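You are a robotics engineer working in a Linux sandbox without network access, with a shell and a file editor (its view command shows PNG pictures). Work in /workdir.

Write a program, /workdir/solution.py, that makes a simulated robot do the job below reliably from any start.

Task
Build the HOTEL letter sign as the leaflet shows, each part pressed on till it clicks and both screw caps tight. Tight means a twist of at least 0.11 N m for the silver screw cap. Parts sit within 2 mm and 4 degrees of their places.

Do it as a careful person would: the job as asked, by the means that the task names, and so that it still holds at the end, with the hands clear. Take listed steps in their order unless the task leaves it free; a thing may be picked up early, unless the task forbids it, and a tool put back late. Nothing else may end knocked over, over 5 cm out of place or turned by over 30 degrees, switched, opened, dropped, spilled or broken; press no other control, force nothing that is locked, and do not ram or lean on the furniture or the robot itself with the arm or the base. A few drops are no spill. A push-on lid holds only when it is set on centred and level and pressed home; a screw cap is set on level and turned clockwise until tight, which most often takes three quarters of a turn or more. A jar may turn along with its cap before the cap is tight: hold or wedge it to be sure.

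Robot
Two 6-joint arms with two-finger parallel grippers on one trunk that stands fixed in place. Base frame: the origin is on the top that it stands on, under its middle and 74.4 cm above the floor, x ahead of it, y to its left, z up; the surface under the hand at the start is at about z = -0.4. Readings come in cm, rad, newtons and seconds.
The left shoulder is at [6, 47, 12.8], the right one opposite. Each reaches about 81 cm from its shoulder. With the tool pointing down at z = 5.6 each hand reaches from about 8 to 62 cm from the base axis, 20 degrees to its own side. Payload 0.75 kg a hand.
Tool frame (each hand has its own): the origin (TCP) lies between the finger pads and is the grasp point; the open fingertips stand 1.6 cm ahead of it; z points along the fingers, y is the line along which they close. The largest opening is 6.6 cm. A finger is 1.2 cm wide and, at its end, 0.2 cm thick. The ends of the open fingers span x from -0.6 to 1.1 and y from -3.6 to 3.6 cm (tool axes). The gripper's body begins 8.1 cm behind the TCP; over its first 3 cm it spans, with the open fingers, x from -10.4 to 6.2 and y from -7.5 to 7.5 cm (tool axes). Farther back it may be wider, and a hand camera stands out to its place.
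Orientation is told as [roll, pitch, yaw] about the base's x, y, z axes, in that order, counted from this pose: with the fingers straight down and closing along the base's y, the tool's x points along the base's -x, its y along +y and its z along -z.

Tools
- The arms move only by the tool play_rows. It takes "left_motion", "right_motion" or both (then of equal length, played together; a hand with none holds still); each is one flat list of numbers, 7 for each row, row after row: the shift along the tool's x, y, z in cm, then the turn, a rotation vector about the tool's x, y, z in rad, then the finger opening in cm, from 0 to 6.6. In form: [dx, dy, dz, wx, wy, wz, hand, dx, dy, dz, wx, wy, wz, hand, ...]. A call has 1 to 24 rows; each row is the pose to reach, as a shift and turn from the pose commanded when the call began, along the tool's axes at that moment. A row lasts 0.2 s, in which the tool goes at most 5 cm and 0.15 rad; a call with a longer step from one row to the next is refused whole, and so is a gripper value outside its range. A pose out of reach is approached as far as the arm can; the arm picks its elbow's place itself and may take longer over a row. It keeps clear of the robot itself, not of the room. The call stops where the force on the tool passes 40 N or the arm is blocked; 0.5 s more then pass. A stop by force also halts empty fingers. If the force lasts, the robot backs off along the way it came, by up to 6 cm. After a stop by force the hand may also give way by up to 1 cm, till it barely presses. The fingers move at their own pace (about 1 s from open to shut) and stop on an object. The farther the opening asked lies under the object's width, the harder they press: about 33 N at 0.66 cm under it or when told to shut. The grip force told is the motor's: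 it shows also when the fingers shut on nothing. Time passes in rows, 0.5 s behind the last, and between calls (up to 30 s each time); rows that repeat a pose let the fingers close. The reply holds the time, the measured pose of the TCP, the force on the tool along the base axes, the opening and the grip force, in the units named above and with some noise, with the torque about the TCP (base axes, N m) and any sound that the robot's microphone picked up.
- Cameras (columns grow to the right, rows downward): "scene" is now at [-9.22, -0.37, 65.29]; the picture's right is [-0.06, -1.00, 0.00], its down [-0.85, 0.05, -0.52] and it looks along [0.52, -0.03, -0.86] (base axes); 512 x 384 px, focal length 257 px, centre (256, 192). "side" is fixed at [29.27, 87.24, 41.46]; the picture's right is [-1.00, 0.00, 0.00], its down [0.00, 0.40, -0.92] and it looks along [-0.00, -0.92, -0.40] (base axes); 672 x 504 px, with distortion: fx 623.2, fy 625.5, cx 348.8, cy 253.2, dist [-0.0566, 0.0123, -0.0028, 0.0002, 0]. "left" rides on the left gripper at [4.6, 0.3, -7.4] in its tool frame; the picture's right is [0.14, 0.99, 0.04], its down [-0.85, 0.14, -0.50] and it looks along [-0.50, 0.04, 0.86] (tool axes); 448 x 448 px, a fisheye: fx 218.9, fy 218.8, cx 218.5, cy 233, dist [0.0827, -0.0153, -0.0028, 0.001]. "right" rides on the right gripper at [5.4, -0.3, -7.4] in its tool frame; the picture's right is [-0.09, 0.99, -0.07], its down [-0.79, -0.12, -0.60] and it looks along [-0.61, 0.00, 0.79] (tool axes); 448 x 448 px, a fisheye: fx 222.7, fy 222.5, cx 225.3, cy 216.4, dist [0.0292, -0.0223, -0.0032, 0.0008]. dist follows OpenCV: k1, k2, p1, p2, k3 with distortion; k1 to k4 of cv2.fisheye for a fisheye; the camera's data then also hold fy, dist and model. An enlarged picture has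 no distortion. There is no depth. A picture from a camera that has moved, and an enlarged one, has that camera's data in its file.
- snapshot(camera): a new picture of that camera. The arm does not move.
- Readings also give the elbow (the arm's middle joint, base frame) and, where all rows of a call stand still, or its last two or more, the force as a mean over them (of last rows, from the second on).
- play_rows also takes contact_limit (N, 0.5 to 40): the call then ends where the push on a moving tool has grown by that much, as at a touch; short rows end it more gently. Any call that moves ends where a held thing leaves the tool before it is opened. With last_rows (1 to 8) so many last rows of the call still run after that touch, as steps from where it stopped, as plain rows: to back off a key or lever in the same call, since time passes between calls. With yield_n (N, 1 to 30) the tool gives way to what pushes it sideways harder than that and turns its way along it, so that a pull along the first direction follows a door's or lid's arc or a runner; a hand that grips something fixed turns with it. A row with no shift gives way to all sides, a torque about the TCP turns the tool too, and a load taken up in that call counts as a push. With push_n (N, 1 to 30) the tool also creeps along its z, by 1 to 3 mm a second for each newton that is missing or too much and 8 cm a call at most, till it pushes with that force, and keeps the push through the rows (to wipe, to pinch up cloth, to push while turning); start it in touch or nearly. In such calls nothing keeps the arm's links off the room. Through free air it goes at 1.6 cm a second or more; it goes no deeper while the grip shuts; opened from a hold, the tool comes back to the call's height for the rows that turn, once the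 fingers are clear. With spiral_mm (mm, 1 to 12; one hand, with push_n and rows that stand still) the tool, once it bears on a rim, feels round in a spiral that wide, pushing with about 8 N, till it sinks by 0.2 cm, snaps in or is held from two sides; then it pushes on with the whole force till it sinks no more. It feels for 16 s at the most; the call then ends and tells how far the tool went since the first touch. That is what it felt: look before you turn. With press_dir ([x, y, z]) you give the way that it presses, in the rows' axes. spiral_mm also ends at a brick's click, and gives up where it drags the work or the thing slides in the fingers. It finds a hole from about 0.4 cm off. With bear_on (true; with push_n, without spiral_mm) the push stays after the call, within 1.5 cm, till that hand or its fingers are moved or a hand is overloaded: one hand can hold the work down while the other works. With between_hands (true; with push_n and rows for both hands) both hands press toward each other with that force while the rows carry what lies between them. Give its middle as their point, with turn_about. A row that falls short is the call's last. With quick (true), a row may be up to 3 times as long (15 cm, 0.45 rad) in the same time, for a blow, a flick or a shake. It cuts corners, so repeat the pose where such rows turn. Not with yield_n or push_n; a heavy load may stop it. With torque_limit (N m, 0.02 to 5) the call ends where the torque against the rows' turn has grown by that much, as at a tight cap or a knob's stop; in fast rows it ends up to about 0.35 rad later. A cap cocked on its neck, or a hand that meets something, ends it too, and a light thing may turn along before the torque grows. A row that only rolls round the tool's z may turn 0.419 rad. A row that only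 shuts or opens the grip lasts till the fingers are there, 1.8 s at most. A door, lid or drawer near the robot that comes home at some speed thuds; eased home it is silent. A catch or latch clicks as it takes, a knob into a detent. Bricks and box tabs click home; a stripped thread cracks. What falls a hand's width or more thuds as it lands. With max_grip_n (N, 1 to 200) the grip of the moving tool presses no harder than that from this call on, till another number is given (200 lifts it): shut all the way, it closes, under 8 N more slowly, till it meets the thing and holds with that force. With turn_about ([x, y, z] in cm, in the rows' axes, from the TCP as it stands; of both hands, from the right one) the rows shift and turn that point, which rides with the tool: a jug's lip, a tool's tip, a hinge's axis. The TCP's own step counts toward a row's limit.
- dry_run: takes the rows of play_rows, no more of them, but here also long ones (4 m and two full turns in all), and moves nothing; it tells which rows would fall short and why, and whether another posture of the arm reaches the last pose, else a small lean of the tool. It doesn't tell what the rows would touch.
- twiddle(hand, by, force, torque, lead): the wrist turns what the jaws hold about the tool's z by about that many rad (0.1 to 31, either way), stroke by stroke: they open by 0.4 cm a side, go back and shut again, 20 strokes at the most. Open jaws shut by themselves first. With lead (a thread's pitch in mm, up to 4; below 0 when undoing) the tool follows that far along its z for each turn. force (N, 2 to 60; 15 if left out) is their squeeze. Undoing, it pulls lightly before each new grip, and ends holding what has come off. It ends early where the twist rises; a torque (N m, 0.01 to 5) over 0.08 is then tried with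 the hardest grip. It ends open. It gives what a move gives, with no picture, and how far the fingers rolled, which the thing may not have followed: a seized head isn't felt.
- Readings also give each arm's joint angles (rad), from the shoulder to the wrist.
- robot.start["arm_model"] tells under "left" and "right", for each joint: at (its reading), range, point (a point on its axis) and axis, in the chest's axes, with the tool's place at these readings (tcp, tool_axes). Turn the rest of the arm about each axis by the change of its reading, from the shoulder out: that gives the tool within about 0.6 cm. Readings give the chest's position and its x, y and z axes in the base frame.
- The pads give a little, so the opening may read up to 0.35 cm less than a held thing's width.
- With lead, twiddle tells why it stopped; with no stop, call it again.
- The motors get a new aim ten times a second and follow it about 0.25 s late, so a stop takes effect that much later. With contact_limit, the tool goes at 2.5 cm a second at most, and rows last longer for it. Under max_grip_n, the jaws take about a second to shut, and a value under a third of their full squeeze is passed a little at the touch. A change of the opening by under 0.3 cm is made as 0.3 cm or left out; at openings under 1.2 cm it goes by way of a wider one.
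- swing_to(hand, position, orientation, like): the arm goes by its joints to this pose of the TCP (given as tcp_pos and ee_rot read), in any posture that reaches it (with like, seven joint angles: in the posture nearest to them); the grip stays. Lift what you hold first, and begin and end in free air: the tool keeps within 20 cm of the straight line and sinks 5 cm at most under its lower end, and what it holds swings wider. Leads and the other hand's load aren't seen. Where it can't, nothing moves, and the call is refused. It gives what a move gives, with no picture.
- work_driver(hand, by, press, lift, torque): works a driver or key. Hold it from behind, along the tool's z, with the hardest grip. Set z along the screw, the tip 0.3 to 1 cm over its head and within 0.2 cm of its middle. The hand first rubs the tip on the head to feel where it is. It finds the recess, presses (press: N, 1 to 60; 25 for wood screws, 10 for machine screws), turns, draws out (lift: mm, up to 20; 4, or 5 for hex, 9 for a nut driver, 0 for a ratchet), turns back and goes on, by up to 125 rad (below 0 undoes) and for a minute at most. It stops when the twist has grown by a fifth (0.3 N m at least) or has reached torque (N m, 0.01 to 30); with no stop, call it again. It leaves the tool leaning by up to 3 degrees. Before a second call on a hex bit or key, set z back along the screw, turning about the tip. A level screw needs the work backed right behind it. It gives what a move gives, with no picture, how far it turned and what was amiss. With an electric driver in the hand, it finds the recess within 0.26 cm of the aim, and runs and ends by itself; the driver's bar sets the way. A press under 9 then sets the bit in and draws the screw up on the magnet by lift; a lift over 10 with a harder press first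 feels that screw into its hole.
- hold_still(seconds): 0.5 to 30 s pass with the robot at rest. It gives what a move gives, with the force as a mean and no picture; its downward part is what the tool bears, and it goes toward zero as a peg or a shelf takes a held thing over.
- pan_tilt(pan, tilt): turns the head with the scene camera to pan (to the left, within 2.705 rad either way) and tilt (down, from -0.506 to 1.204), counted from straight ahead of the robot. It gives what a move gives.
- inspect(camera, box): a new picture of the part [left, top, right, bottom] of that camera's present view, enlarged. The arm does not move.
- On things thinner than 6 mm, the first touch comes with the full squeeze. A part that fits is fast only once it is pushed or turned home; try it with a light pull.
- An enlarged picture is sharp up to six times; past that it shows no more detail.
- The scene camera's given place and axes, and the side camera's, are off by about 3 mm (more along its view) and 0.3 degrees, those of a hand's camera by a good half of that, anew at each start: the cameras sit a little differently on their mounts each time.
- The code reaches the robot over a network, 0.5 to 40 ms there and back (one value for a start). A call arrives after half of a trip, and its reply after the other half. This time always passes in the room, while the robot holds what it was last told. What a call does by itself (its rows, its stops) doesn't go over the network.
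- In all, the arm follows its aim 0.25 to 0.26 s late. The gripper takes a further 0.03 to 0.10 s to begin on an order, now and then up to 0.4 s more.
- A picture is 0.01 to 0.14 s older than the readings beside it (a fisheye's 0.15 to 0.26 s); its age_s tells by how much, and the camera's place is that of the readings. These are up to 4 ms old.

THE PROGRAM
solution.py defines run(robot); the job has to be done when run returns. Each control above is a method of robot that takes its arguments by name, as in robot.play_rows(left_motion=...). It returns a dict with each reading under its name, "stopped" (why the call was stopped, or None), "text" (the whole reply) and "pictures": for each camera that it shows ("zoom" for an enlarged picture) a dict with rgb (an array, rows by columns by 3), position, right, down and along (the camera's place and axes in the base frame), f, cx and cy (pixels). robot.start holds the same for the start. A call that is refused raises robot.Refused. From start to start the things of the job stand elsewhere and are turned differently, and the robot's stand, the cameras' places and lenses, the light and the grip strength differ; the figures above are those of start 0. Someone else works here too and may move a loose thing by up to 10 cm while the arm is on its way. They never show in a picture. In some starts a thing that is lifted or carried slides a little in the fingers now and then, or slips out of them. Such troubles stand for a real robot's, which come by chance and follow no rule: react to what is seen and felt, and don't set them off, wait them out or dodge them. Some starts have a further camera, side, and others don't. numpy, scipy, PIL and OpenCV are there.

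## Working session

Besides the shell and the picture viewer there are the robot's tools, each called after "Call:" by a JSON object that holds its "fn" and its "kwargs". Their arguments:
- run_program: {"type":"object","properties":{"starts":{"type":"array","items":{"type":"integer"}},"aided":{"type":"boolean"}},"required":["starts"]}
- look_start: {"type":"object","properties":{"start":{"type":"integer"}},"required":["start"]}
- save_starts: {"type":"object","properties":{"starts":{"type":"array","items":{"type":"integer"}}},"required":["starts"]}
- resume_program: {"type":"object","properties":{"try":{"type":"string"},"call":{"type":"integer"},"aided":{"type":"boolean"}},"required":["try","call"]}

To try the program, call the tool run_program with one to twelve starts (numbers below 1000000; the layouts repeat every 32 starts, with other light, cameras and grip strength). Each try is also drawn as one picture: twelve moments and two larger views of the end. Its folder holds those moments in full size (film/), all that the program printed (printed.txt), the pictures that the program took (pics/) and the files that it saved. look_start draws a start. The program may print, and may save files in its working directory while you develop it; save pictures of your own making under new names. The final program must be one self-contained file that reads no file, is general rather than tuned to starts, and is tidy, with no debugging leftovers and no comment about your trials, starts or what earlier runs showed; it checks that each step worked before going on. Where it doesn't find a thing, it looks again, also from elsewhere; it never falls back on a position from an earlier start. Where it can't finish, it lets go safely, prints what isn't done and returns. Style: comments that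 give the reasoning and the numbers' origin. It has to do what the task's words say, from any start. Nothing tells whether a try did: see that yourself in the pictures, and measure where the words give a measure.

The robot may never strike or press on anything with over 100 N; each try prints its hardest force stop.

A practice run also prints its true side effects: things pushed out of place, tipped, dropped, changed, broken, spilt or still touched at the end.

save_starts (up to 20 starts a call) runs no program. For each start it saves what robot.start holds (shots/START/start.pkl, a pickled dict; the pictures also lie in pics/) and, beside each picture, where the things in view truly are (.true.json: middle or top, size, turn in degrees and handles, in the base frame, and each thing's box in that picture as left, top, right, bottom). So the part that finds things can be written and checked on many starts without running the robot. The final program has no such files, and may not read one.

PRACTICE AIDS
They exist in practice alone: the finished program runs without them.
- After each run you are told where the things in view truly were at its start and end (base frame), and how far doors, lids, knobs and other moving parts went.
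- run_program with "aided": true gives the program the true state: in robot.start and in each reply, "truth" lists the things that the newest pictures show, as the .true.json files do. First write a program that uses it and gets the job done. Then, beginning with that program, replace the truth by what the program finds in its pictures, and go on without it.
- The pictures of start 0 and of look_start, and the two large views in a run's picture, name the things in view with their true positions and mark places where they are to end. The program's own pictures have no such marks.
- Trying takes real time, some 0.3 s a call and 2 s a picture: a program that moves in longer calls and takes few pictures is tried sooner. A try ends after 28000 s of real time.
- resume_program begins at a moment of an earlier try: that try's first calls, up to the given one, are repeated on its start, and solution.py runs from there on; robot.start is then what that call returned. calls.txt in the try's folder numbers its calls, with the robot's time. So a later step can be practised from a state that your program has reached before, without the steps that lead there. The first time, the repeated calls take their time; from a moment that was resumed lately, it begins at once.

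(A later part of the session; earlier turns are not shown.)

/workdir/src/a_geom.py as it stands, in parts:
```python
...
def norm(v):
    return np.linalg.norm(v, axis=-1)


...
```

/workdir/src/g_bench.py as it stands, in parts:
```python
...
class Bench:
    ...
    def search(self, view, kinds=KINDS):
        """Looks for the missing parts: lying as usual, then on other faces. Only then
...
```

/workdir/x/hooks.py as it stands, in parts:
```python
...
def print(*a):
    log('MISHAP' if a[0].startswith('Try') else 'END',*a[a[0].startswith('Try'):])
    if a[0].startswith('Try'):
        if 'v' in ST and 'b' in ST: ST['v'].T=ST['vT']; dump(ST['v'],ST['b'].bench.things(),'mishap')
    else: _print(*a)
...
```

View /workdir/v/a.png

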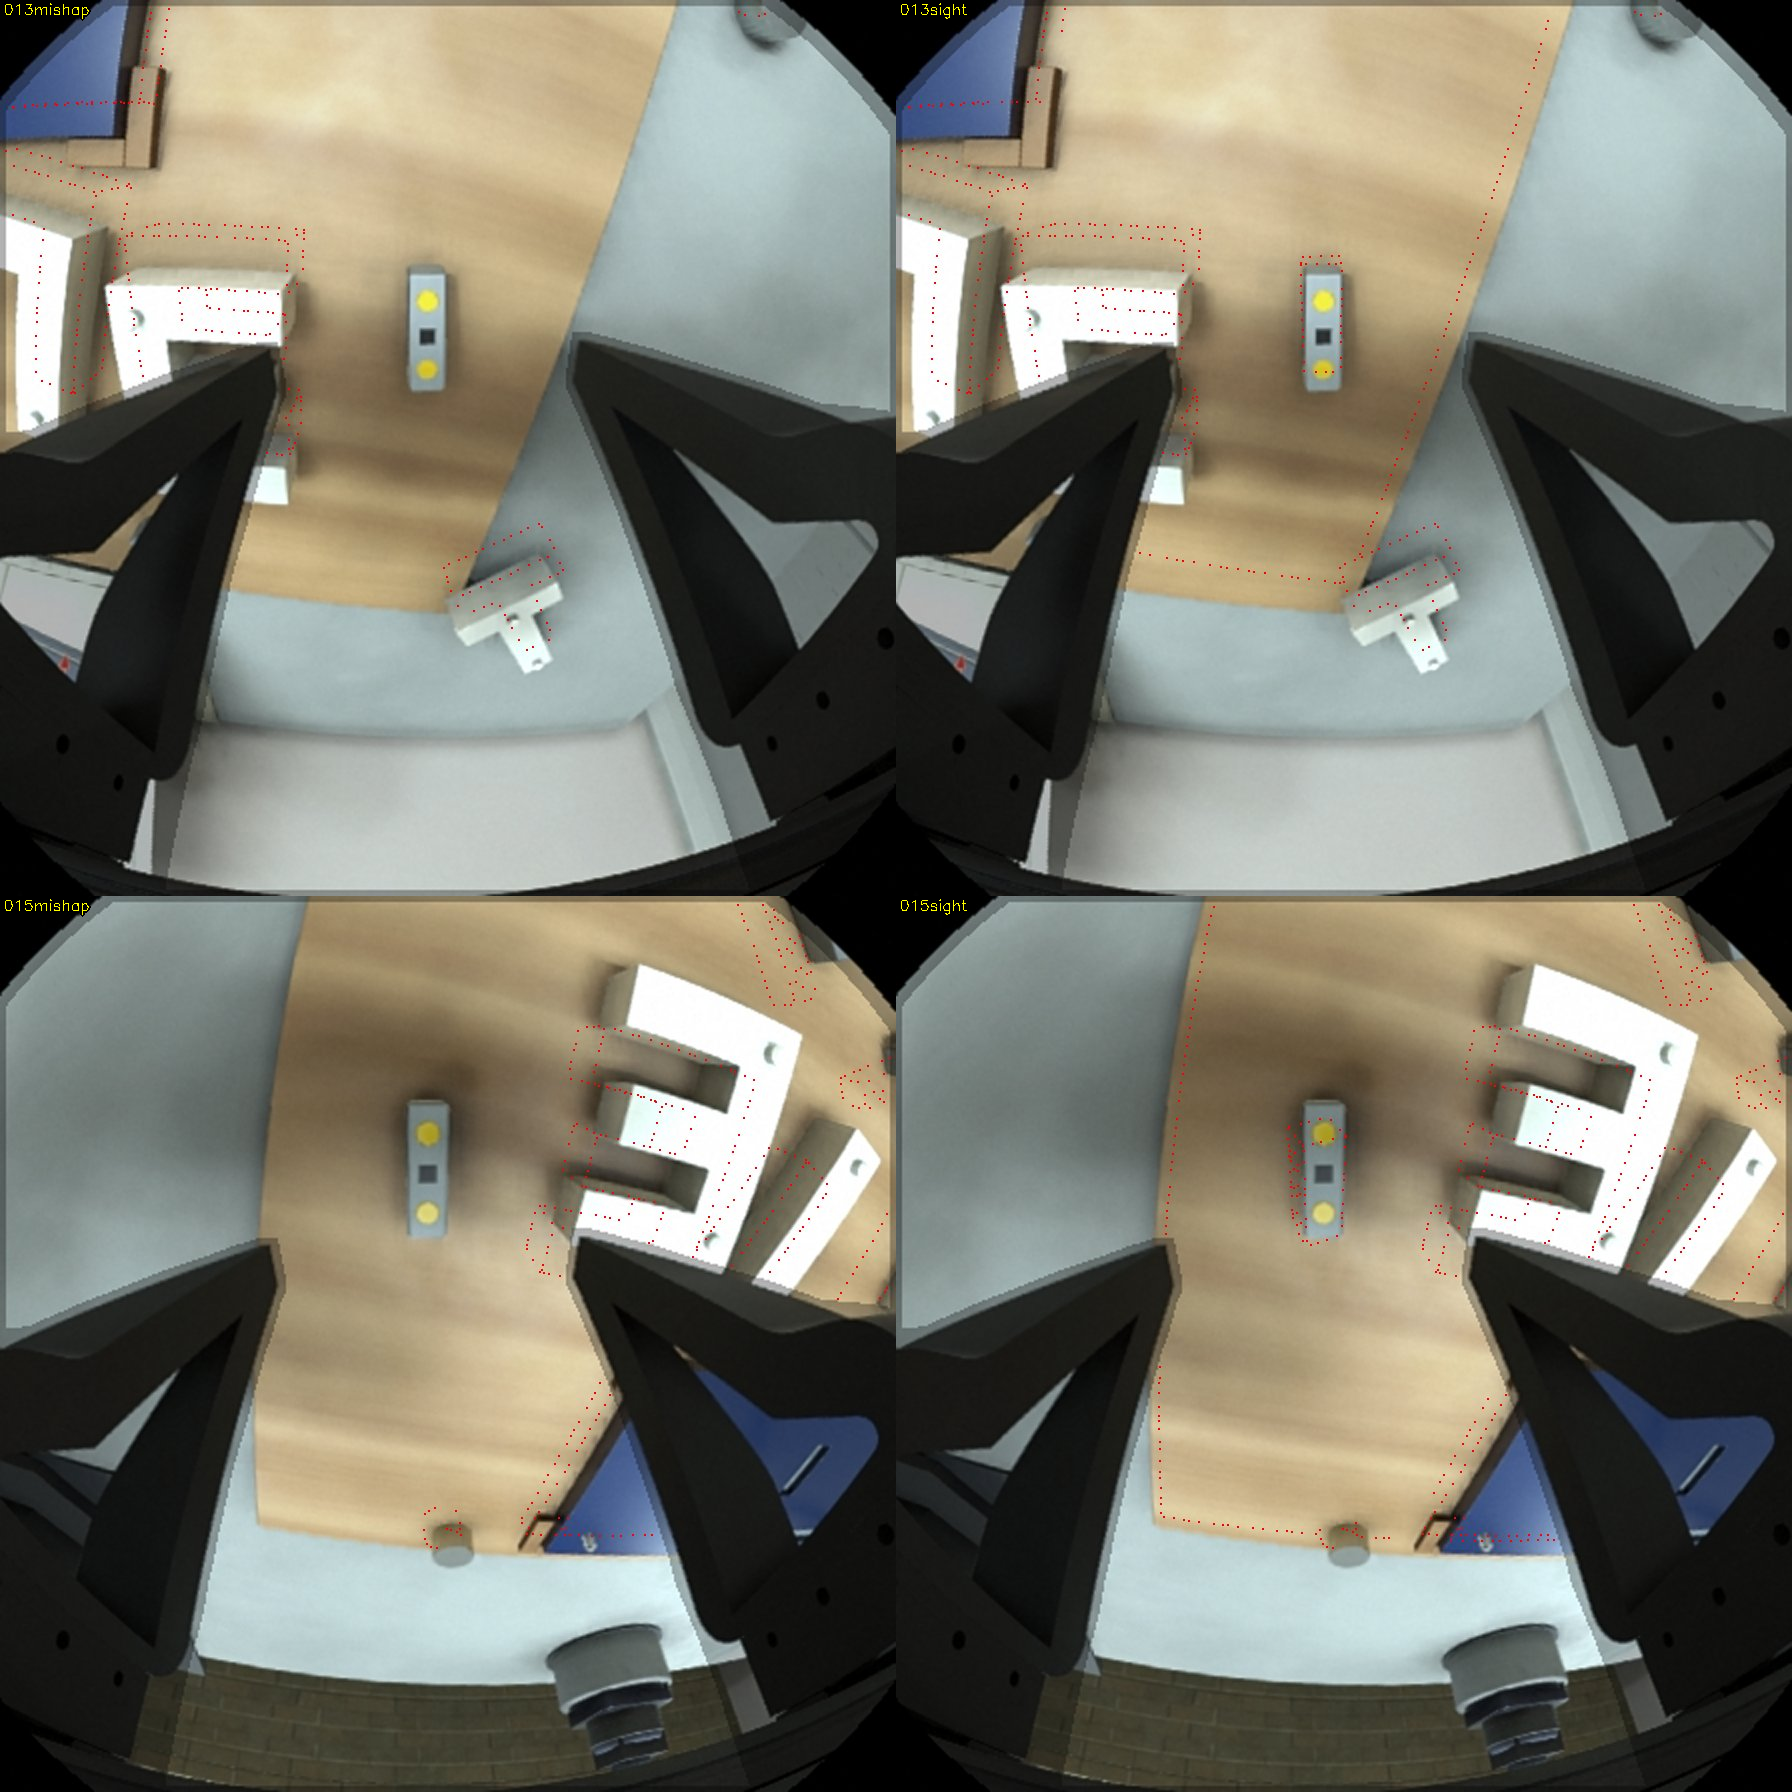

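```bash
cd /workdir && cat src/e_arm.py src/d_chain.py; head -30 runs/036_start117/log.txt | cut -c1-250
```

```text
# A finger's cross-sections (x0, x1, inner y, outer y, z) in the tool's frame,
# y counted from half the opening; measured in the hand and side cameras'
# pictures. The fingers meet at their tips only.
FINGER = [(-0.15, 0.85, 0.0, 0.1, 1.55), (-0.7, 1.15, 0.15, 0.78, 0.05),
          (-1.82, 1.75, 0.46, 2.15, -3.0), (-2.4, 2.5, 0.6, 2.7, -4.6), (-2.4, 2.6, 0.6, 2.7, -8.1)]
TIP = np.array([0.35, 0.0, 1.55])                  # midway between the fingertips
WIDEST = 6.6
# Each joint sticks until its aim is about this far away (measured in small steps).
DEAD_BAND = np.array([0.008, 0.02, -0.02, 0.008, 0.008, 0.012])
STIFFNESS = np.array([3440, 21200, 18200, 800, 2960, 800])  # N cm/rad, measured by pressing
ROUND = np.array([(np.cos(1.3 * i), np.sin(1.3 * i), 0) for i in range(18)])  # rows; a turn a second


def finger_corners(opening, side):
    """The corners of one finger's cross-sections, inner ones first."""
    return np.array([[(x, side * (opening / 2 + y), z) for y in (y0, y1) for x in (x0, x1)]
                     for x0, x1, y0, y1, z in FINGER])


def hand_points(opening):
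    """Points on the last 4.5 cm of the fingers, and coarser ones on the rest of the hand."""
    ends, rest = [], []
    for side in (-1, 1):
        corners = finger_corners(opening, side)
        rings = np.hstack([corners, (corners[:, ::2] + corners[:, 1::2]) / 2])
        ends += [*np.linspace(rings[0], rings[1], 5)[:-1], *np.linspace(rings[1], rings[2], 5)]
        rest += list(corners[3:])
    # The body, as the task gives it, and the camera's housing.
    outline = np.array(rectangle(-2.1, 0, 8.3, 7.5))
    outline = np.linspace(outline, np.roll(outline, 1, 0), 9)[1:].reshape(-1, 2)
    rest += [np.insert(outline, 2, -8.1, 1), np.insert(outline[::2], 2, -14, 1),
             np.linspace((7.2, -2.4, -6.1), (7.2, 2.4, -6.1), 3)]
    return np.vstack(ends), np.vstack(rest)


def backed(T, distance):
    return T @ pose((0, 0, -distance))


class Mishap(Exception):
    """Things are not as expected: time to let go, look over the bench and try anew."""


class Listener:
    """Passes calls on to the robot, and counts the catches heard to take and to come loose."""

    def __init__(self, robot):
        self.robot, self.start = robot, robot.start
        self.clicks = self.pops = 0

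    def __getattr__(self, control):
        def call(**arguments):
            try:
                reply = getattr(self.robot, control)(**arguments)
            except self.robot.Refused as refusal:
                raise Mishap(str(refusal)) from refusal
            heard = str(reply.get("heard"))
            self.clicks += heard.count("snap") + heard.count("click")
            self.pops += heard.count("pop")
            return reply
        return call


class Arm:
    """Moves one arm, and knows where its tool truly is."""

    def __init__(self, robot, name):
        self.robot, self.name = robot, name
        start = robot.start
        self.chain = Chain(start["arm_model"][name], np.array(start["chest position"]))
        # Drawn in like this, it hides nothing from the scene camera.
        self.rest = pose(self.chain.shoulder + (19, 0, 13), DOWN)
        self.calibrated, self.stops = False, 0     # stops: since it last was at rest
        self.shunned = []                          # poses at which something has just gone wrong
        self.held = self.hold = self.grip = None   # the part in hand, its pose there, its width
        self.note(robot.hold_still(seconds=0.5))
        self.aim, self.opening = self.q, min(self.width, WIDEST)
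        mount = inv(self.chain.tool(self.q)) @ self.snapshot().T
        self.calibration = Calibration(self.chain, mount, np.array(start["pictures"]["scene"]["position"]))

    def note(self, reply):
        self.force, self.torque = (np.array(reply[self.name + key]) for key in ("_contact_force", "_ft_torque"))
        self.q = self.chain.angles(read_pose(reply, self.name))
        self.width = reply[self.name + "_gripper_width"]
        return reply

    @property
    def T(self):
        return self.calibration.poses(self.q)[0]

    def snapshot(self):
        return View(self.robot.snapshot(camera=self.name)["pictures"][self.name])

    def find_mount(self):
        """Corrects the camera's place on the hand by the outline of the open fingers."""
        view = self.snapshot()
        view.T = self.calibration.mount
        lines = []
        for side in (-1, 1):
            tip, _, root = finger_corners(self.width, side)[:3]
            lines += [(tip[0], root[0], 20), (tip[3], root[3], 20), (tip[0], tip[1], 6)]
        points = np.vstack([a + np.linspace(0.12, 0.8, n)[:, None] * (b - a) for a, b, n in lines])
        tangents = np.vstack([[unit(b - a)] * n for a, b, n in lines])
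        fit = match(view, np.eye(4), points, tangents, spread(0.2, 1e-4))
        if fit.score > 0.5:
            self.calibration.mount = inv(fit.T) @ view.T
        return fit.score > 0.5

    def picture(self):
        """A picture of the hand camera, without the fingers and the lens's black corners."""
        view = self.snapshot()
        view.T = self.calibration.mount
        view.usable[:] = 0
        cv2.circle(view.usable, np.int32(view.centre), int(1.2 * view.f[0]), 1, -1)
        for side in (-1, 1):
            corners = finger_corners(self.width, side)
            for a, b in zip(corners, corners[1:]):
                slices = view.project(np.linspace(a, b, 5))
                for pair in zip(slices, slices[1:]):
                    cv2.fillConvexPoly(view.usable, cv2.convexHull(np.int32(np.vstack(pair).round())), 0)
        view.usable = cv2.erode(view.usable, np.ones((7, 7)), borderValue=0)
        view.T = self.calibration.poses(self.q)[1]
        return view

    def look(self, landmarks, others=()):
        """Takes a picture and finds the camera's pose from the things in it."""
        view = self.picture()
        view.T, covariance = self.calibration.expect(self.q)
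        expected, origin = view.T, pose(view.T[:3, 3])
        T = origin
        for first in (True, False):
            points, tangents = visible_edges(view, landmarks, others)
            view.T, points = expected, points - origin[:3, 3]
            fit = (match(view, T, points, tangents, 2 * covariance) if first else
                   refine(view, points, tangents, T, origin, np.linalg.inv(2 * covariance), (3, 2, 2)))
            T = fit.T
            view.T = origin @ inv(T) @ expected
        if fit.score > 0.5:
            self.calibration.learn(self.q, view.T, fit.information / 2)
        else:
            view.T = expected
        return view

    def aim_for(self, q):
        """The aim that makes up for gravity's sag (fitted to the readings)."""
        upper, fore = np.sin(q[1]), np.sin(q[1] + q[2])
        return q - np.array([0, 0.016 * upper + 0.011 * fore, 0.0087 * fore, 0, 0, 0])

    def swing(self, q):
        """Goes to an absolute pose, after which the robot's aim is known exactly."""
        T = self.chain.tool(self.aim_for(q))
        self.note(self.robot.swing_to(hand=self.name, position=T[:3, 3].tolist(),
                                      orientation=list(map(float, roll_pitch_yaw(T)))))
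        self.aim = self.aim_for(q)

    def play(self, aims, opening=None, step=4.5):
        """Plays rows through these joint aims, with more between them where a step (cm) is too long."""
        self.opening = self.opening if opening is None else float(np.clip(opening, 0, WIDEST))
        path = []
        for a, b in zip([self.aim, *aims], aims):
            for n in itertools.count(int(abs(b - a).max() / 0.145) + 1):
                tools = [self.chain.tool(q) for q in np.linspace(a, b, n + 1)]
                sizes = norm(np.reshape(list(map(gap, tools, tools[1:])), (n, 2, 3)))
                if (sizes < (step, 0.145)).all():
                    break
            path += list(np.linspace(a, b, n + 1)[1:])
        for chunk in np.array_split(path, (len(path) + 23) // 24):
            back = inv(self.chain.tool(self.aim))
            rows = [np.r_[gap(pose(), back @ self.chain.tool(aim)), self.opening] for aim in chunk]
            reply = self.note(self.robot.play_rows(**{self.name + "_motion": np.ravel(rows).tolist()}))
            if reply["stopped"] or "out of reach" in reply["text"]:
                self.aim = self.q                  # as the robot has it after a stop
                self.stops += 1
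                if "left the tool" in reply["text"]:
                    self.held = None
                raise Mishap(reply["stopped"] or "out of reach")
            self.aim = chunk[-1]
            if self.robot.pops:
                raise Mishap("a fitted part has come loose")

    def go(self, poses, opening=None, step=2.0):
        aims = [self.aim_for(self.calibration.angles(T)) for T in poses]
        # The last row stands still: the hand camera's pictures are 0.25 s old.
        self.play(aims + aims[-1:], opening, step)

    def travel(self, goal, relief, opening=None):
        """Goes to a pose over all that is in the way, and over a part that someone may have moved there."""
        points = np.vstack([*hand_points(self.width), *hand_points(opening or self.width)])
        start = self.T
        clearance = 1.6 if norm((goal - start)[:2, 3]) < 6 else 4
        if self.held:
            # A load goes low in case it falls; yet it may slide by 8 mm, and sag if held off its middle.
            points = np.vstack([points, apply(self.hold, self.held.shape.points[::4])])
            clearance = 2 + 2 * ramp(norm(self.hold[:3, 3] - TIP), 0.5, 3)
        for height in min(start[2, 3], goal[2, 3]) + np.arange(0, 25, 1.5):
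            ends = [raised(T, max(0, height - T[2, 3])) for T in (start, goal)]
            path = np.linspace(*map(self.calibration.angles, ends), 40)
            poses = np.array([self.calibration.poses(q)[0] for q in path])
            room = relief.headroom(apply(poses, points), 1.25)
            if room.min() > clearance:
                break
        self.go([T for T, end in zip(ends, (start, goal)) if T[2, 3] > end[2, 3]] + [goal], opening, 4.0)

    def settle(self, T, within, tries, opening=None, give_up=np.inf):
        """Brings the tool to T, and tells how far off it is. The aim runs ahead by
        the joints' dead band, then swings through it and dies down, which leaves
        them near its middle; what remains is taken off the next try's aim."""
        q = self.calibration.angles(T)
        aim = self.aim_for(q)
        fading = np.array([1.5, -1.3, 1.1, -0.9, 0.7, -0.5, 0])[:, None]
        ahead = np.clip(3 * (q - self.q), -0.7 * abs(DEAD_BAND), 0.7 * abs(DEAD_BAND))
        approach = list(np.linspace(self.aim_for(self.q), aim, 4)[[1, 2, 3, 3]] + ahead)
        for attempt in range(tries):
            self.play(approach + list(aim + fading * DEAD_BAND), opening)
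            error = norm(gap(self.T, T) * [1, 1, 0.5, 3, 3, 6])
            if not within < error < give_up:
                break
            aim, approach = aim + (q - self.q) / (attempt + 1.5), []
        return error

    def tip_rates(self, q):
        return self.chain.jacobian(q, apply(self.chain.tool(q), TIP))

    def above(self, T, height):
        """The pose from which lower, along its arc about the shoulder, gets to T."""
        way = self.tip_rates(self.calibration.angles(T))[:3, 1]
        return pose(height * way / way[2]) @ T

    def lower(self, distance, force):
        """Lowers onto something by the shoulder alone: the other joints stay stuck,
        so nothing drifts sideways."""
        lever = -self.tip_rates(self.q)[2, 1]
        aim = self.aim.copy()
        aim[1] = self.aim_for(self.q)[1] + DEAD_BAND[1] + distance / lever + force * lever / STIFFNESS[1]
        self.play([*np.linspace(self.aim, aim, 7)[1:], aim])

    def push(self, forces, aim):
        """Plays rows that add these forces (N) at the fingertips to what the aim brings."""
        self.play(list(aim + forces @ self.tip_rates(self.q)[:3] / STIFFNESS))

    def stir(self):
        """Pushes round and round with a growing force, while the wrist rolls to and fro by a degree."""
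        forces = np.linspace([1], [3.3], len(ROUND)) * ROUND
        rolls = np.outer(0.03 * np.sin(0.8 * np.arange(len(ROUND))), np.eye(6)[5])
        self.push(np.pad(forces, ((0, 2), (0, 0))), self.aim + np.pad(rolls, ((0, 2), (0, 0))))

    def slide(self, shifts):
        """Pushes so that the fingertips, unless held up, make these level shifts."""
        rates = self.tip_rates(self.q)[:2]
        forces = np.array(shifts)[:, :2] @ np.linalg.inv(rates / STIFFNESS @ rates.T)
        self.push(np.insert(forces, 2, 0, 1), self.aim)

    def release(self, retreat=3.5):
        self.held = None
        self.play([self.aim] * 2, self.width + SLACK + 0.1)
        self.go([backed(self.T, retreat)])

    def offset_from(self, T):
        """How far the held part is from a pose."""
        return (self.T @ self.hold - T)[:3, 3]


# --------------------------------------------------------------------------
# The arms
# --------------------------------------------------------------------------

DOWN = np.diag([-1.0, 1.0, -1.0])                  # the tool's axes at roll = pitch = yaw = 0


def spun(axis, angle):
    c, s = np.cos(angle), np.sin(angle)
    if axis == "x":
        return np.array([[1, 0, 0], [0, c, -s], [0, s, c]])
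    if axis == "y":
        return np.array([[c, 0, s], [0, 1, 0], [-s, 0, c]])
    return np.array([[c, -s, 0], [s, c, 0], [0, 0, 1]])


class Chain:
    """One arm's kinematics: waist, shoulder, elbow, forearm roll, wrist bend, wrist roll.

    With all angles at zero the arm points straight up, and the joints turn
    about z, y, y, z, y, z. Lengths and ranges come from the robot's model.
    """

    def __init__(self, model, chest):
        points = np.array(model["point"]) + chest
        tool = pose(np.array(model["tcp"]) + chest, turn_of(np.array(model["tool_axes"]).T))
        self.shoulder = points[1]
        self.links = norm(np.diff([points[1], points[3], points[5], tool[:3, 3]], axis=0))
        real = [0, 1, 3, 4, 5, 6]                  # the model's third joint is a dummy
        q = self.angles(tool)
        signs = np.sign((self.frames(q)[1] * np.array(model["axis"])[real]).sum(1))
        room = np.array(model["range"])[real] - np.array(model["at"])[real, None]
        self.limits = np.sort(q[:, None] + signs[:, None] * room)

    def frames(self, q):
        """The tool's pose, and each joint's axis and place."""
        R, p, axes, places = np.eye(3), self.shoulder, [], []
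        lengths = (0, self.links[0], self.links[1], 0, self.links[2], 0)
        for axis, angle, length in zip("zyyzyz", q, lengths):
            R = R @ spun(axis, angle)
            axes.append(R[:, "xyz".index(axis)])
            places.append(p)
            p = p + length * R[:, 2]
        return pose(p, R), np.array(axes), np.array(places)

    def tool(self, q):
        return self.frames(q)[0]

    def jacobian(self, q, point=None):
        T, axes, places = self.frames(q)
        return np.c_[np.cross(axes, (T[:3, 3] if point is None else point) - places), axes].T

    def leverage(self, q):
        """The lever (cm) that the hand's weight, some 12 cm behind the TCP, has on each joint."""
        T, axes, places = self.frames(q)
        arms = T[:3, 3] - 12 * T[:3, 2] - places
        return axes[:, 1] * arms[:, 0] - axes[:, 0] * arms[:, 1]

    def angles(self, T, least_bend=0.0):
        """The joint angles for a tool pose, or for each of many."""
        upper, fore, hand = self.links
        x, y, z = (T[..., :3, 3] - hand * T[..., :3, 2] - self.shoulder).T
        waist = np.arctan2(y, x)
        elbow = np.arccos(np.clip((x * x + y * y + z * z - upper ** 2 - fore ** 2)
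                                  / (2 * upper * fore), -1, np.cos(least_bend)))
        shoulder = (np.arctan2(np.hypot(x, y), z)
                    - np.arctan2(fore * np.sin(elbow), upper + fore * np.cos(elbow)))
        # The rows of the tool's rotation, taken into the forearm's axes.
        a, b, c = (T[..., k, :3].T for k in range(3))
        a, b = a * np.cos(waist) + b * np.sin(waist), b * np.cos(waist) - a * np.sin(waist)
        pitch = shoulder + elbow
        a, c = a * np.cos(pitch) - c * np.sin(pitch), c * np.cos(pitch) + a * np.sin(pitch)
        return np.array([waist, shoulder, elbow, np.arctan2(b[2], a[2]),
                         np.arccos(np.clip(c[2], -1, 1)), np.arctan2(c[1], -c[0])]).T

    def strain(self, poses):
        """0 for easy poses, up to 1 for a stretched arm or wrist, for an arm near the head's
        pole (on the base's axis) and for a hand near its own foot; infinite beyond that."""
        q, foot = self.angles(poses), self.shoulder[:2]
        way = poses[:, :2, 3] - self.links[2] * poses[:, :2, 2] - foot
        from_pole = norm(foot + unit(way) * np.clip(-unit(way) @ foot, 0, norm(way))[:, None])
        # By dry_run, the fingers' roots keep 14 cm from the foot's axis, 18 cm with the hand turned.
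        from_foot = norm(poses[:, :2, 3] - 5.5 * poses[:, :2, 2] - foot) - 4 * ramp(abs(q[:, 5]), 0, 0.7)
        spare = np.minimum(q - self.limits[:, 0], self.limits[:, 1] - q)
        shares = np.array([ramp(q[:, 2], 0.8, 0.45) ** 2, ramp(q[:, 4], 0.7, 0.35),
                           ramp(from_pole, 14, 7), ramp(from_foot, 17, 15)])
        possible = (spare > (0.2, 0.08, 0.2, 1.0, 0.12, 0.3)).all(1) & (shares < 1).all(0)
        return np.where(possible, shares.sum(0) + 0.04 * abs(q[:, 5]), np.inf)


def read_pose(reply, hand):
    roll, pitch, yaw = reply[hand + "_ee_rot"]
    return pose(reply[hand + "_tcp_pos"],
                spun("z", yaw) @ spun("y", pitch) @ spun("x", roll) @ DOWN)


def roll_pitch_yaw(T):
    R = T[:3, :3] @ DOWN
    return [np.arctan2(R[2, 1], R[2, 2]), -np.arcsin(R[2, 0]), np.arctan2(R[1, 0], R[0, 0])]


class Calibration:
    """Learns from the hand camera where the tool truly is (a Kalman filter).

    The readings are off by several degrees, but in an orderly way: each joint
    has an offset and bends with its load. The rest of the state ties the base
    to the scene camera's picture of the bench, which is shifted, tilted and
    (as the kit's size is only estimated) scaled about that camera.
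    """

    PARTS = dict(offset=[0.035] * 6, bend=[0.02] * 6, shift=[0.6] * 3, tilt=[0.003] * 3,
                 scale=[0.012], tool=[0.1] * 3 + [0.004] * 3, local=[0.08] * 3 + [0.004] * 3)

    def __init__(self, chain, mount, eye):
        self.chain, self.mount, self.eye = chain, mount, eye
        self.deviations = np.concatenate(list(self.PARTS.values()))
        self.state, self.covariance = 0 * self.deviations, np.diag(self.deviations ** 2)
        self.last_q = np.zeros(6)

    def poses(self, q, state=None):
        """The true poses of the tool and of its camera."""
        offset, bend, shift, tilt, scale, tool, local = np.split(
            self.state if state is None else state, (6, 12, 15, 18, 19, 25))
        T = self.chain.tool(q + offset + bend * self.chain.leverage(q) / 40)
        p = T[:3, 3]
        shift = shift + np.cross(tilt, p - self.chain.shoulder) + scale * (p - self.eye)
        T = moved(T, np.r_[shift, tilt] + local) @ pose(tool[:3], tool[3:])
        return T, T @ pose(self.mount[:3, 3] * (1 + scale), self.mount[:3, :3])

    def angles(self, T):
        """The readings at which the tool is truly at T, or as near as the arm gets."""
        read = T
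        for _ in range(5):
            q = self.chain.angles(read, 0.2)
            read = self.chain.tool(q) @ inv(self.poses(q)[0]) @ T
        return np.clip(self.chain.angles(read, 0.2), *(self.chain.limits + (0.04, -0.04)).T)

    def _rates(self, q):
        camera = self.poses(q)[1]
        return np.array([gap(camera, self.poses(q, self.state + step)[1]) / 1e-3
                         for step in 1e-3 * np.eye(len(self.state))]).T

    def expect(self, q):
        """The camera's pose and its covariance. What was learnt locally fades with distance."""
        keep = np.ones(len(self.state))
        keep[-6:] = 0.9 * np.exp(-norm(q - self.last_q) / 0.5)
        self.state, self.last_q = self.state * keep, q
        self.covariance = (self.covariance * np.outer(keep, keep)
                           + np.diag((1 - keep ** 2) * self.deviations ** 2))
        H = self._rates(q)
        return self.poses(q)[1], H @ self.covariance @ H.T

    def learn(self, q, camera, information):
        H, P = self._rates(q), self.covariance
        S = H @ P @ H.T
        for _ in range(3):
            self.state = self.state + P @ H.T @ np.linalg.solve(S, gap(self.poses(q)[1], camera))
        self.covariance = P - P @ H.T @ np.linalg.solve(np.eye(6) + information @ S, information) @ H @ P
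   5 #1 SURVEY missing [] scale 0.952 [25.58 -7.1   1.5 ]
  41 calibrated left #4 look 0.94/914 [-0.73 -1.03 -1.56]
  54 calibrated right #7 look 0.93/762 [ 0.05  0.01 -0.03]
  54 MOVE module  right [ 34.79 -22.43   1.1 ] -> [ 27.25 -20.16   1.7 ] seat lean 0 0 w 1.14 cost 0.1 wall 174
  62    #8 look 0.91/964 [-0.03 -0.03 -0.07] part 0.88 [-0.    0.03 -0.   -0.   -0.   -0.  ] [ 1. -1.  0.  0.]
  71    #9 look 0.88/709 [ 0.04 -0.04  0.01] took True 0.91 w 1.02 miss [-0.12  0.03 -0.06]
  75    #10 look 0.96/385 [ 0.09 -0.03 -0.04] hold 0.90 [ 0.   -0.02 -0.09  0.   -0.03  0.  ] w 1.02
  78    #11 look 0.96/370 [ 0.01 -0.01 -0.03] hold 0.89 [-0.01 -0.    0.06 -0.    0.02  0.  ] w 1.02
  87    lower [ 0.06 -0.12  0.47 -0.   -0.    0.  ] [-0.01 -0.03  0.12  0.01  0.01 -0.  ] [-1.8 -3.  10. ]
  90    #12 look 0.97/395 [-0.    0.06  0.01] STANDS 0.94 [ 0.01 -0.08 -0.03 -0.01  0.   -0.01]
  95    lower   [-3.1 -4.  15.1]
  96    push 18  [ 27.31 -20.2    2.53] [ 0.2  3.4 16.3]
  97    HEARD snap None [-0.1  4.9 24.4]
  97    push 24  [ 27.29 -20.22   2.47] [-0.1  4.9 24.4]
  99    push 0  [ 27.2  -20.27   2.49] [-0.7 -0.1 -0.5]
 100 MOVE module  left [35.4  25.42  1.12] -> [26.47  9.54  1.7 ] seat lean 0 0 w 1.14 cost 0.2 wall 236
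 108    #13 look 0.42/263 [0. 0. 0.] part 0.55 [ 1.05  0.27 -0.08 -1.52 -0.4  -0.  ] [ 0.2   0.   -0.49 -1.  ]
 108    #13 look 0.42/263 [0. 0. 0.] took None 0.54/0.50 w 6.59 miss [0.28 0.06 5.62]
 108 MISHAP the part isn't where it was
 114 #14 SURVEY missing [] scale 0.952 [25.57 -7.11  1.51]
 114 MOVE module  left [35.41 25.44  1.12] -> [26.46  9.54  1.71] seat lean 0 0 w 1.14 cost 0.2 wall 258
 126    #15 look 0.38/217 [0. 0. 0.] part 0.56 [ 0.87  0.08  0.77 -1.03 -0.64 -0.23] [ 0.    0.   -0.49 -1.  ]
 126    #15 look 0.38/217 [0. 0. 0.] took None 0.65/0.59 w 6.59 miss [0.4  0.02 5.15]
 126 MISHAP the part isn't where it was
 134 #16 SURVEY missing [] scale 0.952 [25.57 -7.11  1.51]
 134 MOVE module  right [ 26.57 -19.78   3.  ] -> [ 27.06 -12.73   1.72] seat lean 0 0 w 1.14 cost 0.2 wall 297
 157    #17 look 0.92/944 [-0.09 -0.06  0.04] part 0.75 [ 0.29 -0.24 -0.32  0.15  0.16 -0.03] [ 1.   -0.96  0.    0.  ]
 157    #17 look 0.92/944 [-0.09 -0.06  0.04] took False 0.63/0.75 w 6.59 miss [-0.63  0.4   5.28]
 157 MOVE module  right [ 26.86 -20.02   2.68] -> [ 27.06 -12.73   1.72] seat lean 13 0 w 1.14 cost 0.8 wall 312
 161    #18 look 0.93/917 [0.02 0.02 0.03] part 0.73 [ 0.21 -0.31  0.34 -0.15 -0.16  0.03] [ 1.   -0.96  0.   -0.1 ]
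```

```bash
cd /workdir && cat src/c_fit.py; cat x/hooks.py | head -150
```

```text
# --------------------------------------------------------------------------
# Fitting shapes to the edges in pictures
# --------------------------------------------------------------------------

def hidden(eye, points, bodies):
    """Which points have one of the bodies between them and the eye."""
    out = np.zeros(len(points), bool)
    # The rays end 0.5 mm early, so that a face doesn't hide its own edge.
    ways = unit(points - eye)
    rays = points - eye - 0.05 * ways
    for body in bodies:
        near = np.flatnonzero(norm(np.cross(ways, body.T[:3, 3] - eye)) < body.shape.radius)
        if len(near):
            out[near] |= body.entry(eye, rays[near]) < 1
    return out


def visible_edges(view, bodies, others=(), spacing=3.0):
    """Points and tangents of the bodies' edges that the view can show."""
    eye, points, tangents = view.T[:3, 3], [], []
    for body in bodies:
        shape, R = body.shape, body.T[:3, :3]
        p, t, normals = body.points(), shape.tangents @ R.T, shape.normals @ R.T
        sight = unit(eye - p)
        front = np.einsum("nfi,ni->nf", normals, sight) > 0
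        outline, crease = front[:, 0] != front[:, 1], front.all(1)
        keep = np.select([shape.kinds == OUTER, shape.kinds == SMOOTH],
                         [outline | crease, outline], crease)
        pixels = view.project(p)
        along = view.project(p + t) - pixels
        # Thin the points to the spacing (golden-ratio steps spread them evenly).
        keep &= np.arange(len(p)) * 0.618034 % 1 < norm(along) / spacing
        keep &= view.shows(pixels)
        # The two edges of a face that looks 1 to 3 px wide blur into one
        # between them, so neither is used.
        across = (view.project(p[:, None] + 0.1 * shape.spans @ R.T) - pixels[:, None]) * 10
        width = abs(np.einsum("nfi,ni->nf", across, unit(along)[:, ::-1] * [1, -1]))
        keep &= ~(front & (width > 1) & (width < 3)).any(1) | (shape.kinds >= SMOOTH)
        keep[keep] = ~hidden(eye, p[keep], list(bodies) + list(others))
        if shape.bevel:
            corner = normals.sum(1) * (shape.kinds == OUTER)[:, None]
            side = unit(np.cross(t, sight))
            side *= np.sign((side * corner).sum(1))[:, None]
            p = p + shape.bevel * (np.where(outline[:, None], side, unit(corner)) - corner)
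        points.append(p[keep])
        tangents.append(unit(t[keep]))
    return np.vstack(points), np.vstack(tangents)


def in_picture(view, points, tangents):
    pixels = view.project(points)
    return pixels, unit(view.project(points + 0.01 * tangents) - pixels)


def edge_rates(view, T, points, tangents):
    """As in_picture, and how fast each edge moves sideways as T shifts and turns."""
    pixels, along = in_picture(view, points, tangents)
    shifts = (view.project(points[:, None] + 0.01 * np.eye(3)) - pixels[:, None]) * 100
    rate = np.einsum("nki,ni->nk", shifts, along[:, ::-1] * [1, -1])
    return pixels, along, np.c_[rate, np.cross(points - T[:3, 3], rate)]


def nearest_edges(view, pixels, along, reach):
    """For each point, the offset (px) to the likeliest edge across it, and its strength."""
    across = along[:, ::-1] * [1, -1]
    offsets = np.arange(-reach - 2, reach + 2.1, 0.5)
    spots = (pixels[:, None, None] + offsets[:, None, None] * across[:, None, None]
             + np.array([-1.5, 0, 1.5])[:, None] * along[:, None, None])
    profile = view.sample(spots).mean(2)
    slope = norm(profile[:, 4:] + profile[:, 3:-1] - profile[:, 1:-3] - profile[:, :-4]) / 3
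    before, here, after = slope[:, :-2], slope[:, 1:-1], slope[:, 2:]
    place = offsets[3:-3] + 0.25 * (before - after) / np.minimum(before + after - 2 * here, -1e-6)
    # Edges count by their contrast, so that shade doesn't weaken them.
    contrast = here / (profile.mean((1, 2))[:, None] + 30)
    strength = contrast ** 2 / (contrast ** 2 + 0.06 ** 2) * (here >= before) * (here > after)
    best = (strength * contrast ** 0.3 * np.exp(-(place / reach) ** 2)).argmax(1)
    rows = np.arange(len(best))
    return np.clip(place[rows, best], -reach - 1, reach + 1), strength[rows, best]


class Fit:
    """A pose, its inverse covariance, and how well edges (by their directions) agree with it:
    the number of points that do, their share, and their share in the worst direction."""

    def __init__(self, T, information, along, agreement):
        self.T, self.information, self.count = T, information, agreement.sum()
        self.score = self.count / max(len(agreement), 1)
        weights = (along @ np.transpose(circle(0, 0, 1))) ** 4
        self.worst = ((agreement @ weights + 0.2) / (weights.sum(0) + 0.2)).min()


def refine(view, points, tangents, T, prior, stiffness, reaches=(5, 4, 3, 2, 2, 2)):
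    """Moves the pose T until its edges, given in its own frame, lie on those in the picture.
    The stiffness is the inverse covariance of gap(prior, T)."""
    if not len(points):
        return Fit(prior, np.zeros((6, 6)), np.zeros((0, 2)), np.zeros(0))
    for reach in reaches:
        pixels, along, rate = edge_rates(view, T, apply(T, points), tangents @ T[:3, :3].T)
        offset, strength = nearest_edges(view, pixels, along, reach)
        strength = strength * view.shows(pixels)
        # A point is taken as good to 1 px: neighbours share most of their error.
        weighted = rate.T * strength / (1 + (offset / (0.55 * reach)) ** 2) ** 2
        T = moved(T, np.linalg.solve(weighted @ rate + stiffness, weighted @ offset + stiffness @ gap(T, prior)))
    return Fit(T, weighted @ rate, along, np.minimum(1, 1.5 * strength) * np.exp(-(offset / 1.3) ** 4))


def doubled(along):
    x, y = along[..., 0], along[..., 1]
    return np.stack([x * x - y * y, 2 * x * y], -1)


def spread(shift, turn, axes=np.eye(3)):
    """A pose's covariance from standard deviations (one number, or one for each axis)."""
    root = np.kron(np.eye(2), axes[:3, :3]) * np.r_[np.broadcast_to(shift, 3), np.broadcast_to(turn, 3)]
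    return root @ root.T


def match(view, T, points, tangents, covariance, tries=4):
    """Like refine, but first combs through all poses that the covariance allows."""
    prior, starts = T, [T]
    some = np.linspace(0, len(points) - 1, min(len(points), 120)).astype(int)
    arms, t = points[some] @ T[:3, :3].T, tangents[some] @ T[:3, :3].T
    if len(some) >= 6:
        # Find the six independent ways to be off, and how many pixels each makes.
        root = np.linalg.cholesky(covariance)
        rate = edge_rates(view, T, arms + T[:3, 3], t)[2] @ root
        _, pixels, ways = np.linalg.svd(rate / np.sqrt(len(some)), full_matrices=False)
        # Cover 2.5 standard deviations either way at about 2 px.
        count = int(min(np.prod(np.maximum(1, 2.5 * pixels)), 12000))
        if count > 3:
            draws = np.random.default_rng(0).uniform(-2.5, 2.5, (2 * count, 6)) * (pixels > 0.4)
            steps = draws @ ways @ root.T
            scores = np.concatenate([agreements(view, T[:3, 3], arms, t, chunk)
                                     for chunk in np.array_split(steps, count // 500 + 1)])
            for _ in range(tries):
                best = scores.argmax()
                if scores[best] > 0:
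                    starts.append(moved(T, steps[best]))
                scores[norm((draws - draws[best]) * pixels) < 2.5] = -1
    stiffness = np.linalg.inv(covariance)
    fits = [refine(view, points, tangents, start, prior, stiffness) for start in starts]
    return max(fits, key=lambda f: f.count - gap(prior, f.T) @ stiffness @ gap(prior, f.T) / 2)


def agreements(view, origin, arms, tangents, steps):
    """How well edges lie along the picture's after each of many small steps."""
    turns = steps[:, None, 3:]
    swing = np.cross(turns, arms)
    points = origin + steps[:, None, :3] + arms + swing + np.cross(turns, swing) / 2
    pixels, along = in_picture(view, points, tangents + np.cross(turns, tangents))
    return (view.sample(pixels, view.field) * doubled(along)).sum(2).mean(1)


def own_edges(view, body, others):
    """A body's visible edges in its own frame."""
    points, tangents = visible_edges(view, [body], others)
    return apply(inv(body.T), points), tangents @ body.T[:3, :3]


def fit_body(view, body, others, covariance):
    """Fits a body's pose; a second pass takes the edges that show from where it then is."""
    T = match(view, body.T, *own_edges(view, body, others), covariance).T
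    return refine(view, *own_edges(view, body.at(T), others), T, body.T, np.linalg.inv(covariance), (3, 2, 2))


import time, pickle, traceback
np.set_printoptions(precision=2,suppress=True,linewidth=200)
LOG=open('log.txt','w'); ST=dict(t=0,n=0,w=time.time(),fits=[],tw=[])
def log(*a): _print('%4d'%ST['t'],*a,file=LOG,flush=True)
_print=print
def print(*a):
    log('MISHAP' if a[0].startswith('Try') else 'END',*a[a[0].startswith('Try'):])
    if a[0].startswith('Try'):
        if 'v' in ST and 'b' in ST: ST['v'].T=ST['vT']; dump(ST['v'],ST['b'].bench.things(),'mishap')
    else: _print(*a)
def dump(view,bodies,name):
    k=2 if view.rgb.shape[0]<500 else 1
    im=cv2.resize(view.rgb*(.7+.3*view.usable[...,None]),None,fx=k,fy=k,interpolation=cv2.INTER_CUBIC).clip(0,255).astype('u1')
    for u in (view.project(visible_edges(view,bodies,spacing=5)[0])+.5)*k-.5:
        if 0<=u[0]<im.shape[1]-1 and 0<=u[1]<im.shape[0]-1: im[int(u[1]):int(u[1])+2,int(u[0]):int(u[0])+2]=(255,0,0)
    cv2.imwrite('%03d%s.jpg'%(ST['n'],name),im[...,::-1],[1,85])
def keep(s,view,name):
    v=dict(vars(view)); v['rgb']=np.uint8(v['rgb']); [v.pop(k,0) for k in('field','fit')]
    pickle.dump((v,s.plate.T,s.scale,s.grey,np.packbits(np.uint8(s.cluttered)),[[(p.kind,p.letter,p.T) for p in L] for L in(s.loose,s.seated)]),open(name+'.pkl','wb'))
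def hook(cls,name,before=None,after=None):
    f=getattr(cls,name)
    def g(self,*a,**k):
        c=before(self,*a,**k) if before else None
        try: r=f(self,*a,**k)
        except Mishap:
            if name in('stands_out','check_hold','take','hand_over'): after(self,None,c,*a,**k)
            raise
        if after: after(self,r,c,*a,**k)
        return r
    setattr(cls,name,g)
_fb=fit_body
def fit_body(*a):
    f=_fb(*a); ST['fits'].append(f); return f
_rf=refine
def refine(*a):
    ST['last']=_rf(*a); return ST['last']
hook(Calibration,'expect',after=lambda s,r,c,q:ST.update(exp=r[0]))
FIT=lambda:'/'.join('%.2f'%f.score for f in ST['fits'][-2:])
def _note(s,r,c,reply):
    ST['t']=reply['t']
    if reply.get('heard') or reply['stopped']: log('   HEARD' ,reply.get('heard'),reply['stopped'],s.force)
    ST['tw'].append(s.torque[2])
hook(Arm,'note',after=_note)
hook(Fitter,'__init__',lambda s,*a:ST.update(b=s))
def _look(s,v,c,*a): ST['n']+=1; ST['v']=v; ST['vT']=v.T; ST['fits']=[]; ST['l']='#%d look %.2f/%d %s'%(ST['n'],ST['last'].score,ST['last'].count,gap(ST['exp'],v.T)[:3])
hook(Arm,'look',after=_look)
def _again(s,r,c,view,part):
    if view.fisheye is not None:
        log('  ',ST['l'],'part %.2f'%r[1],gap(part.T,r[0].T),r[0].tops if part.kind=='module' else ''); dump(view,s.things(part)+[r[0],s.mat],'sight')
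        keep(s,view,'%03d'%ST['n'])
hook(Bench,'find_again',after=_again)
def _hold(s,r,c):
    log('  ',ST['l'],'hold',FIT(),gap(c,s.arm.hold),'w %.2f'%s.arm.width); v=ST['v']; v.T=s.arm.calibration.poses(s.arm.q)[1]; dump(v,s.bench.things(),'hold')
hook(Fitter,'check_hold',lambda s:s.arm.hold,_hold)
LEAN=lambda T:int(round(180-np.degrees(tilt_of(T))))
hook(Fitter,'take',lambda s,m:log('MOVE',m.part.kind,m.part.letter,m.arm.name,m.part.T[:3,3],'->',m.target[:3,3],'seat' if m.last else 'stage','lean',LEAN(m.part.T@m.grasp),LEAN(m.target@m.grasp),'w %.2f cost %.1f wall %d'%(m.width,m.cost,time.time()-ST['w'])),
     lambda s,r,c,m:log('  ',ST['l'],'took',r,FIT(),'w %.2f'%m.arm.width,'miss',gap(m.part.T@m.grasp,m.arm.T)[:3]))
hook(Fitter,'insert',lambda s,seat:ST.update(seat=seat))
def OFF():
    b=ST.get('b'); return gap(np.eye(4),inv(ST['seat'])@b.arm.T@b.arm.hold) if 'seat' in ST and b.arm and b.arm.held and norm((b.arm.held.T-ST['seat'])[:3,3])<4 else ''
hook(Arm,'lower',lambda s,d,f:OFF(),lambda s,r,c,d,f:log('   lower',c,OFF(),s.force))
hook(Arm,'push',None,lambda s,r,c,f,a:log('   push %d'%norm(np.array(f))[-1],OFF(),apply(s.T,TIP),s.force))
hook(Arm,'release',lambda s,r=0:r==1.5 and log('   TWIST',np.array(ST['tw'][-12:]),'w %.2f'%s.width))
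hook(Fitter,'seen_in_seat',None,lambda s,r,c,p:(log('  ',ST['l'],'STANDS',FIT(),gap(np.eye(4),inv(p.T)@ST['fits'][-1].T)),dump(ST['v'],s.bench.things(),'seated')))
hook(Fitter,'calibrate',None,lambda s,r,c,a:log('calibrated',s.arm.name,ST['l']))
def _search(s,r,c,view,keys=KINDS):
    if keys==KINDS: ST['n']+=1; log('#%d SURVEY missing'%ST['n'],s.missing(),'scale %.3f'%s.scale,s.plate.T[:3,3]); dump(view,s.things(),'survey'); keep(s,view,'%03ds'%ST['n'])
hook(Bench,'search',None,_search)
hook(Fitter,'hand_over',None,lambda s,r,c,p,m:(log('  ',ST['l'],'HANDED',FIT(),'w %.2f'%m.arm.width,m.arm.held and gap(inv(m.grasp),m.arm.hold)),dump(ST['v'],s.bench.things(),'hand')))
def peek(b,point,half=12,cam='scene'):
    v=View(b.robot.start['pictures'][cam]); v.T=b.camera if cam=='scene' else v.T
    u=v.project(np.array(point)); r=half*v.f[0]/norm(point-v.T[:3,3])
    im=b.robot.inspect(camera=cam,box=[float(x) for x in (u[0]-r,u[1]-.75*r,u[0]+r,u[1]+.75*r)])['pictures']['zoom']['rgb']
    ST['n']+=1; cv2.imwrite('%03dpeek.jpg'%ST['n'],np.uint8(im)[...,::-1]); log('   #%d peek'%ST['n'])
SET=open('settle.txt','w')
hook(Arm,'settle',lambda s,T,*a,**k:ST.update(goal=s.calibration.angles(T),att=0,desc=int('give_up' in k)),lambda s,r,c,*a,**k:(ST.pop('goal'),r>.35 and log('   settle off %.2f'%r)))
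def _play(s,r,c,*a,**k):
    if 'goal' in ST: _print(ST['t'],int(s.name=='left'),ST['desc'],ST['att'],*ST['goal'],*(s.aim-s.aim_for(ST['goal'])),*(s.q-ST['goal']),file=SET,flush=True); ST['att']+=1
hook(Arm,'play',None,_play)
_run=run
def run(robot):
    try: _run(robot)
    except Exception: log(traceback.format_exc()); _print('CRASH')
```

```bash
cd /workdir && grep -h calibrated runs/0{29,3[1-6]}_*/log.txt | python3 -c "
import sys,re,numpy as np
L=[]
for l in sys.stdin:
    m=re.search(r'look ([\d.]+)/(\d+) \[(.*)\]',l); v=np.array(m[3].split(),float); L.append((np.linalg.norm(v),float(m[1]),l.strip()))
L.sort()
print(len(L))
for x in L[-12:]: print(x[2])
for x in sorted(L,key=lambda x:x[1])[:6]: print(x[2])
"; grep -c -E "look 0\.[0-5]" runs/0{29,3[1-6]}_*/log.txt | grep -v ':0'; ls runs/036_start117/pics | head -40; head -50 runs/036_start117/calls.txt | cut -c1-200
```

```text
140
53 calibrated right #7 look 0.91/862 [-0.3  -0.16 -0.05]
60 calibrated right #7 look 0.94/906 [ 0.38 -0.42  0.18]
37 calibrated left #4 look 0.89/911 [-0.54 -0.23 -0.11]
41 calibrated left #4 look 0.90/991 [0.31 0.46 0.27]
54 calibrated right #7 look 0.97/823 [-0.45  0.45 -0.18]
46 calibrated left #4 look 0.86/979 [0.46 0.39 0.28]
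59 calibrated right #7 look 0.93/1052 [ 0.46 -0.5   0.22]
39 calibrated left #4 look 0.90/943 [-0.66 -0.48 -0.16]
39 calibrated left #4 look 0.89/942 [0.57 0.56 0.3 ]
40 calibrated left #4 look 0.90/1025 [0.67 0.47 0.27]
42 calibrated left #4 look 0.89/1004 [-0.7  -0.64 -0.23]
41 calibrated left #4 look 0.94/914 [-0.73 -1.03 -1.56]
56 calibrated right #7 look 0.45/467 [0. 0. 0.]
46 calibrated left #4 look 0.84/747 [ 0.01 -0.29 -0.09]
45 calibrated left #4 look 0.85/793 [ 0.08 -0.13 -0.02]
46 calibrated left #4 look 0.85/944 [-0.06 -0.17 -0.03]
39 calibrated left #4 look 0.85/885 [-0.25  0.01 -0.06]
39 calibrated left #4 look 0.86/1028 [-0.08 -0.01 -0.06]
runs/029_start67/log.txt:1
runs/031_start75/log.txt:1
runs/032_start83/log.txt:1
runs/032_start88/log.txt:1
runs/033_start115/log.txt:2
runs/033_start120/log.txt:8
runs/033_start95/log.txt:1
runs/036_start117/log.txt:5
runs/036_start118/log.txt:2
000_left.json
000_left.png
000_right.json
000_right.png
000_scene.json
000_scene.png
000_side.json
000_side.png
002_left.json
002_left.png
004_right.json
004_right.png
009_scene.json
009_scene.png
010_zoom.json
010_zoom.png
011_zoom.json
011_zoom.png
012_zoom.json
012_zoom.png
013_zoom.json
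013_zoom.png
014_zoom.json
014_zoom.png
015_zoom.json
015_zoom.png
016_zoom.json
016_zoom.png
017_zoom.json
017_zoom.png
018_zoom.json
018_zoom.png
019_zoom.json
019_zoom.png
020_zoom.json
020_zoom.png
021_zoom.json
021_zoom.png
024_left.json
024_left.png
1 1.1 s hold_still
2 1.1 s snapshot
3 2.1 s hold_still
4 2.2 s snapshot
5 3.7 s swing_to
6 5.7 s swing_to
7 6.8 s pan_tilt
8 6.8 s snapshot
9 6.8 s inspect
10 6.9 s inspect
11 6.9 s inspect
12 6.9 s inspect
13 7.0 s inspect
14 7.0 s inspect
15 7.0 s inspect
16 7.1 s inspect
17 7.1 s inspect
18 7.2 s inspect
19 7.2 s inspect
20 7.2 s inspect
21 35.1 s play_rows
22 35.1 s snapshot
23 35.2 s snapshot
24 38.1 s play_rows
25 38.1 s snapshot
26 41.5 s play_rows
27 41.6 s snapshot
28 45.4 s play_rows
29 47.8 s play_rows
30 47.8 s snapshot
31 47.9 s snapshot
32 51.0 s play_rows
33 51.0 s snapshot
34 54.3 s play_rows
35 54.4 s snapshot
36 62.2 s play_rows
37 62.2 s snapshot
38 65.4 s play_rows
39 65.5 s snapshot
40 68.4 s play_rows
41 70.3 s play_rows
42 71.5 s play_rows
43 75.3 s play_rows
44 75.3 s snapshot
45 78.2 s play_rows
46 78.3 s snapshot
47 81.1 s play_rows
48 83.1 s play_rows
49 85.0 s play_rows
50 87.0 s play_rows
```

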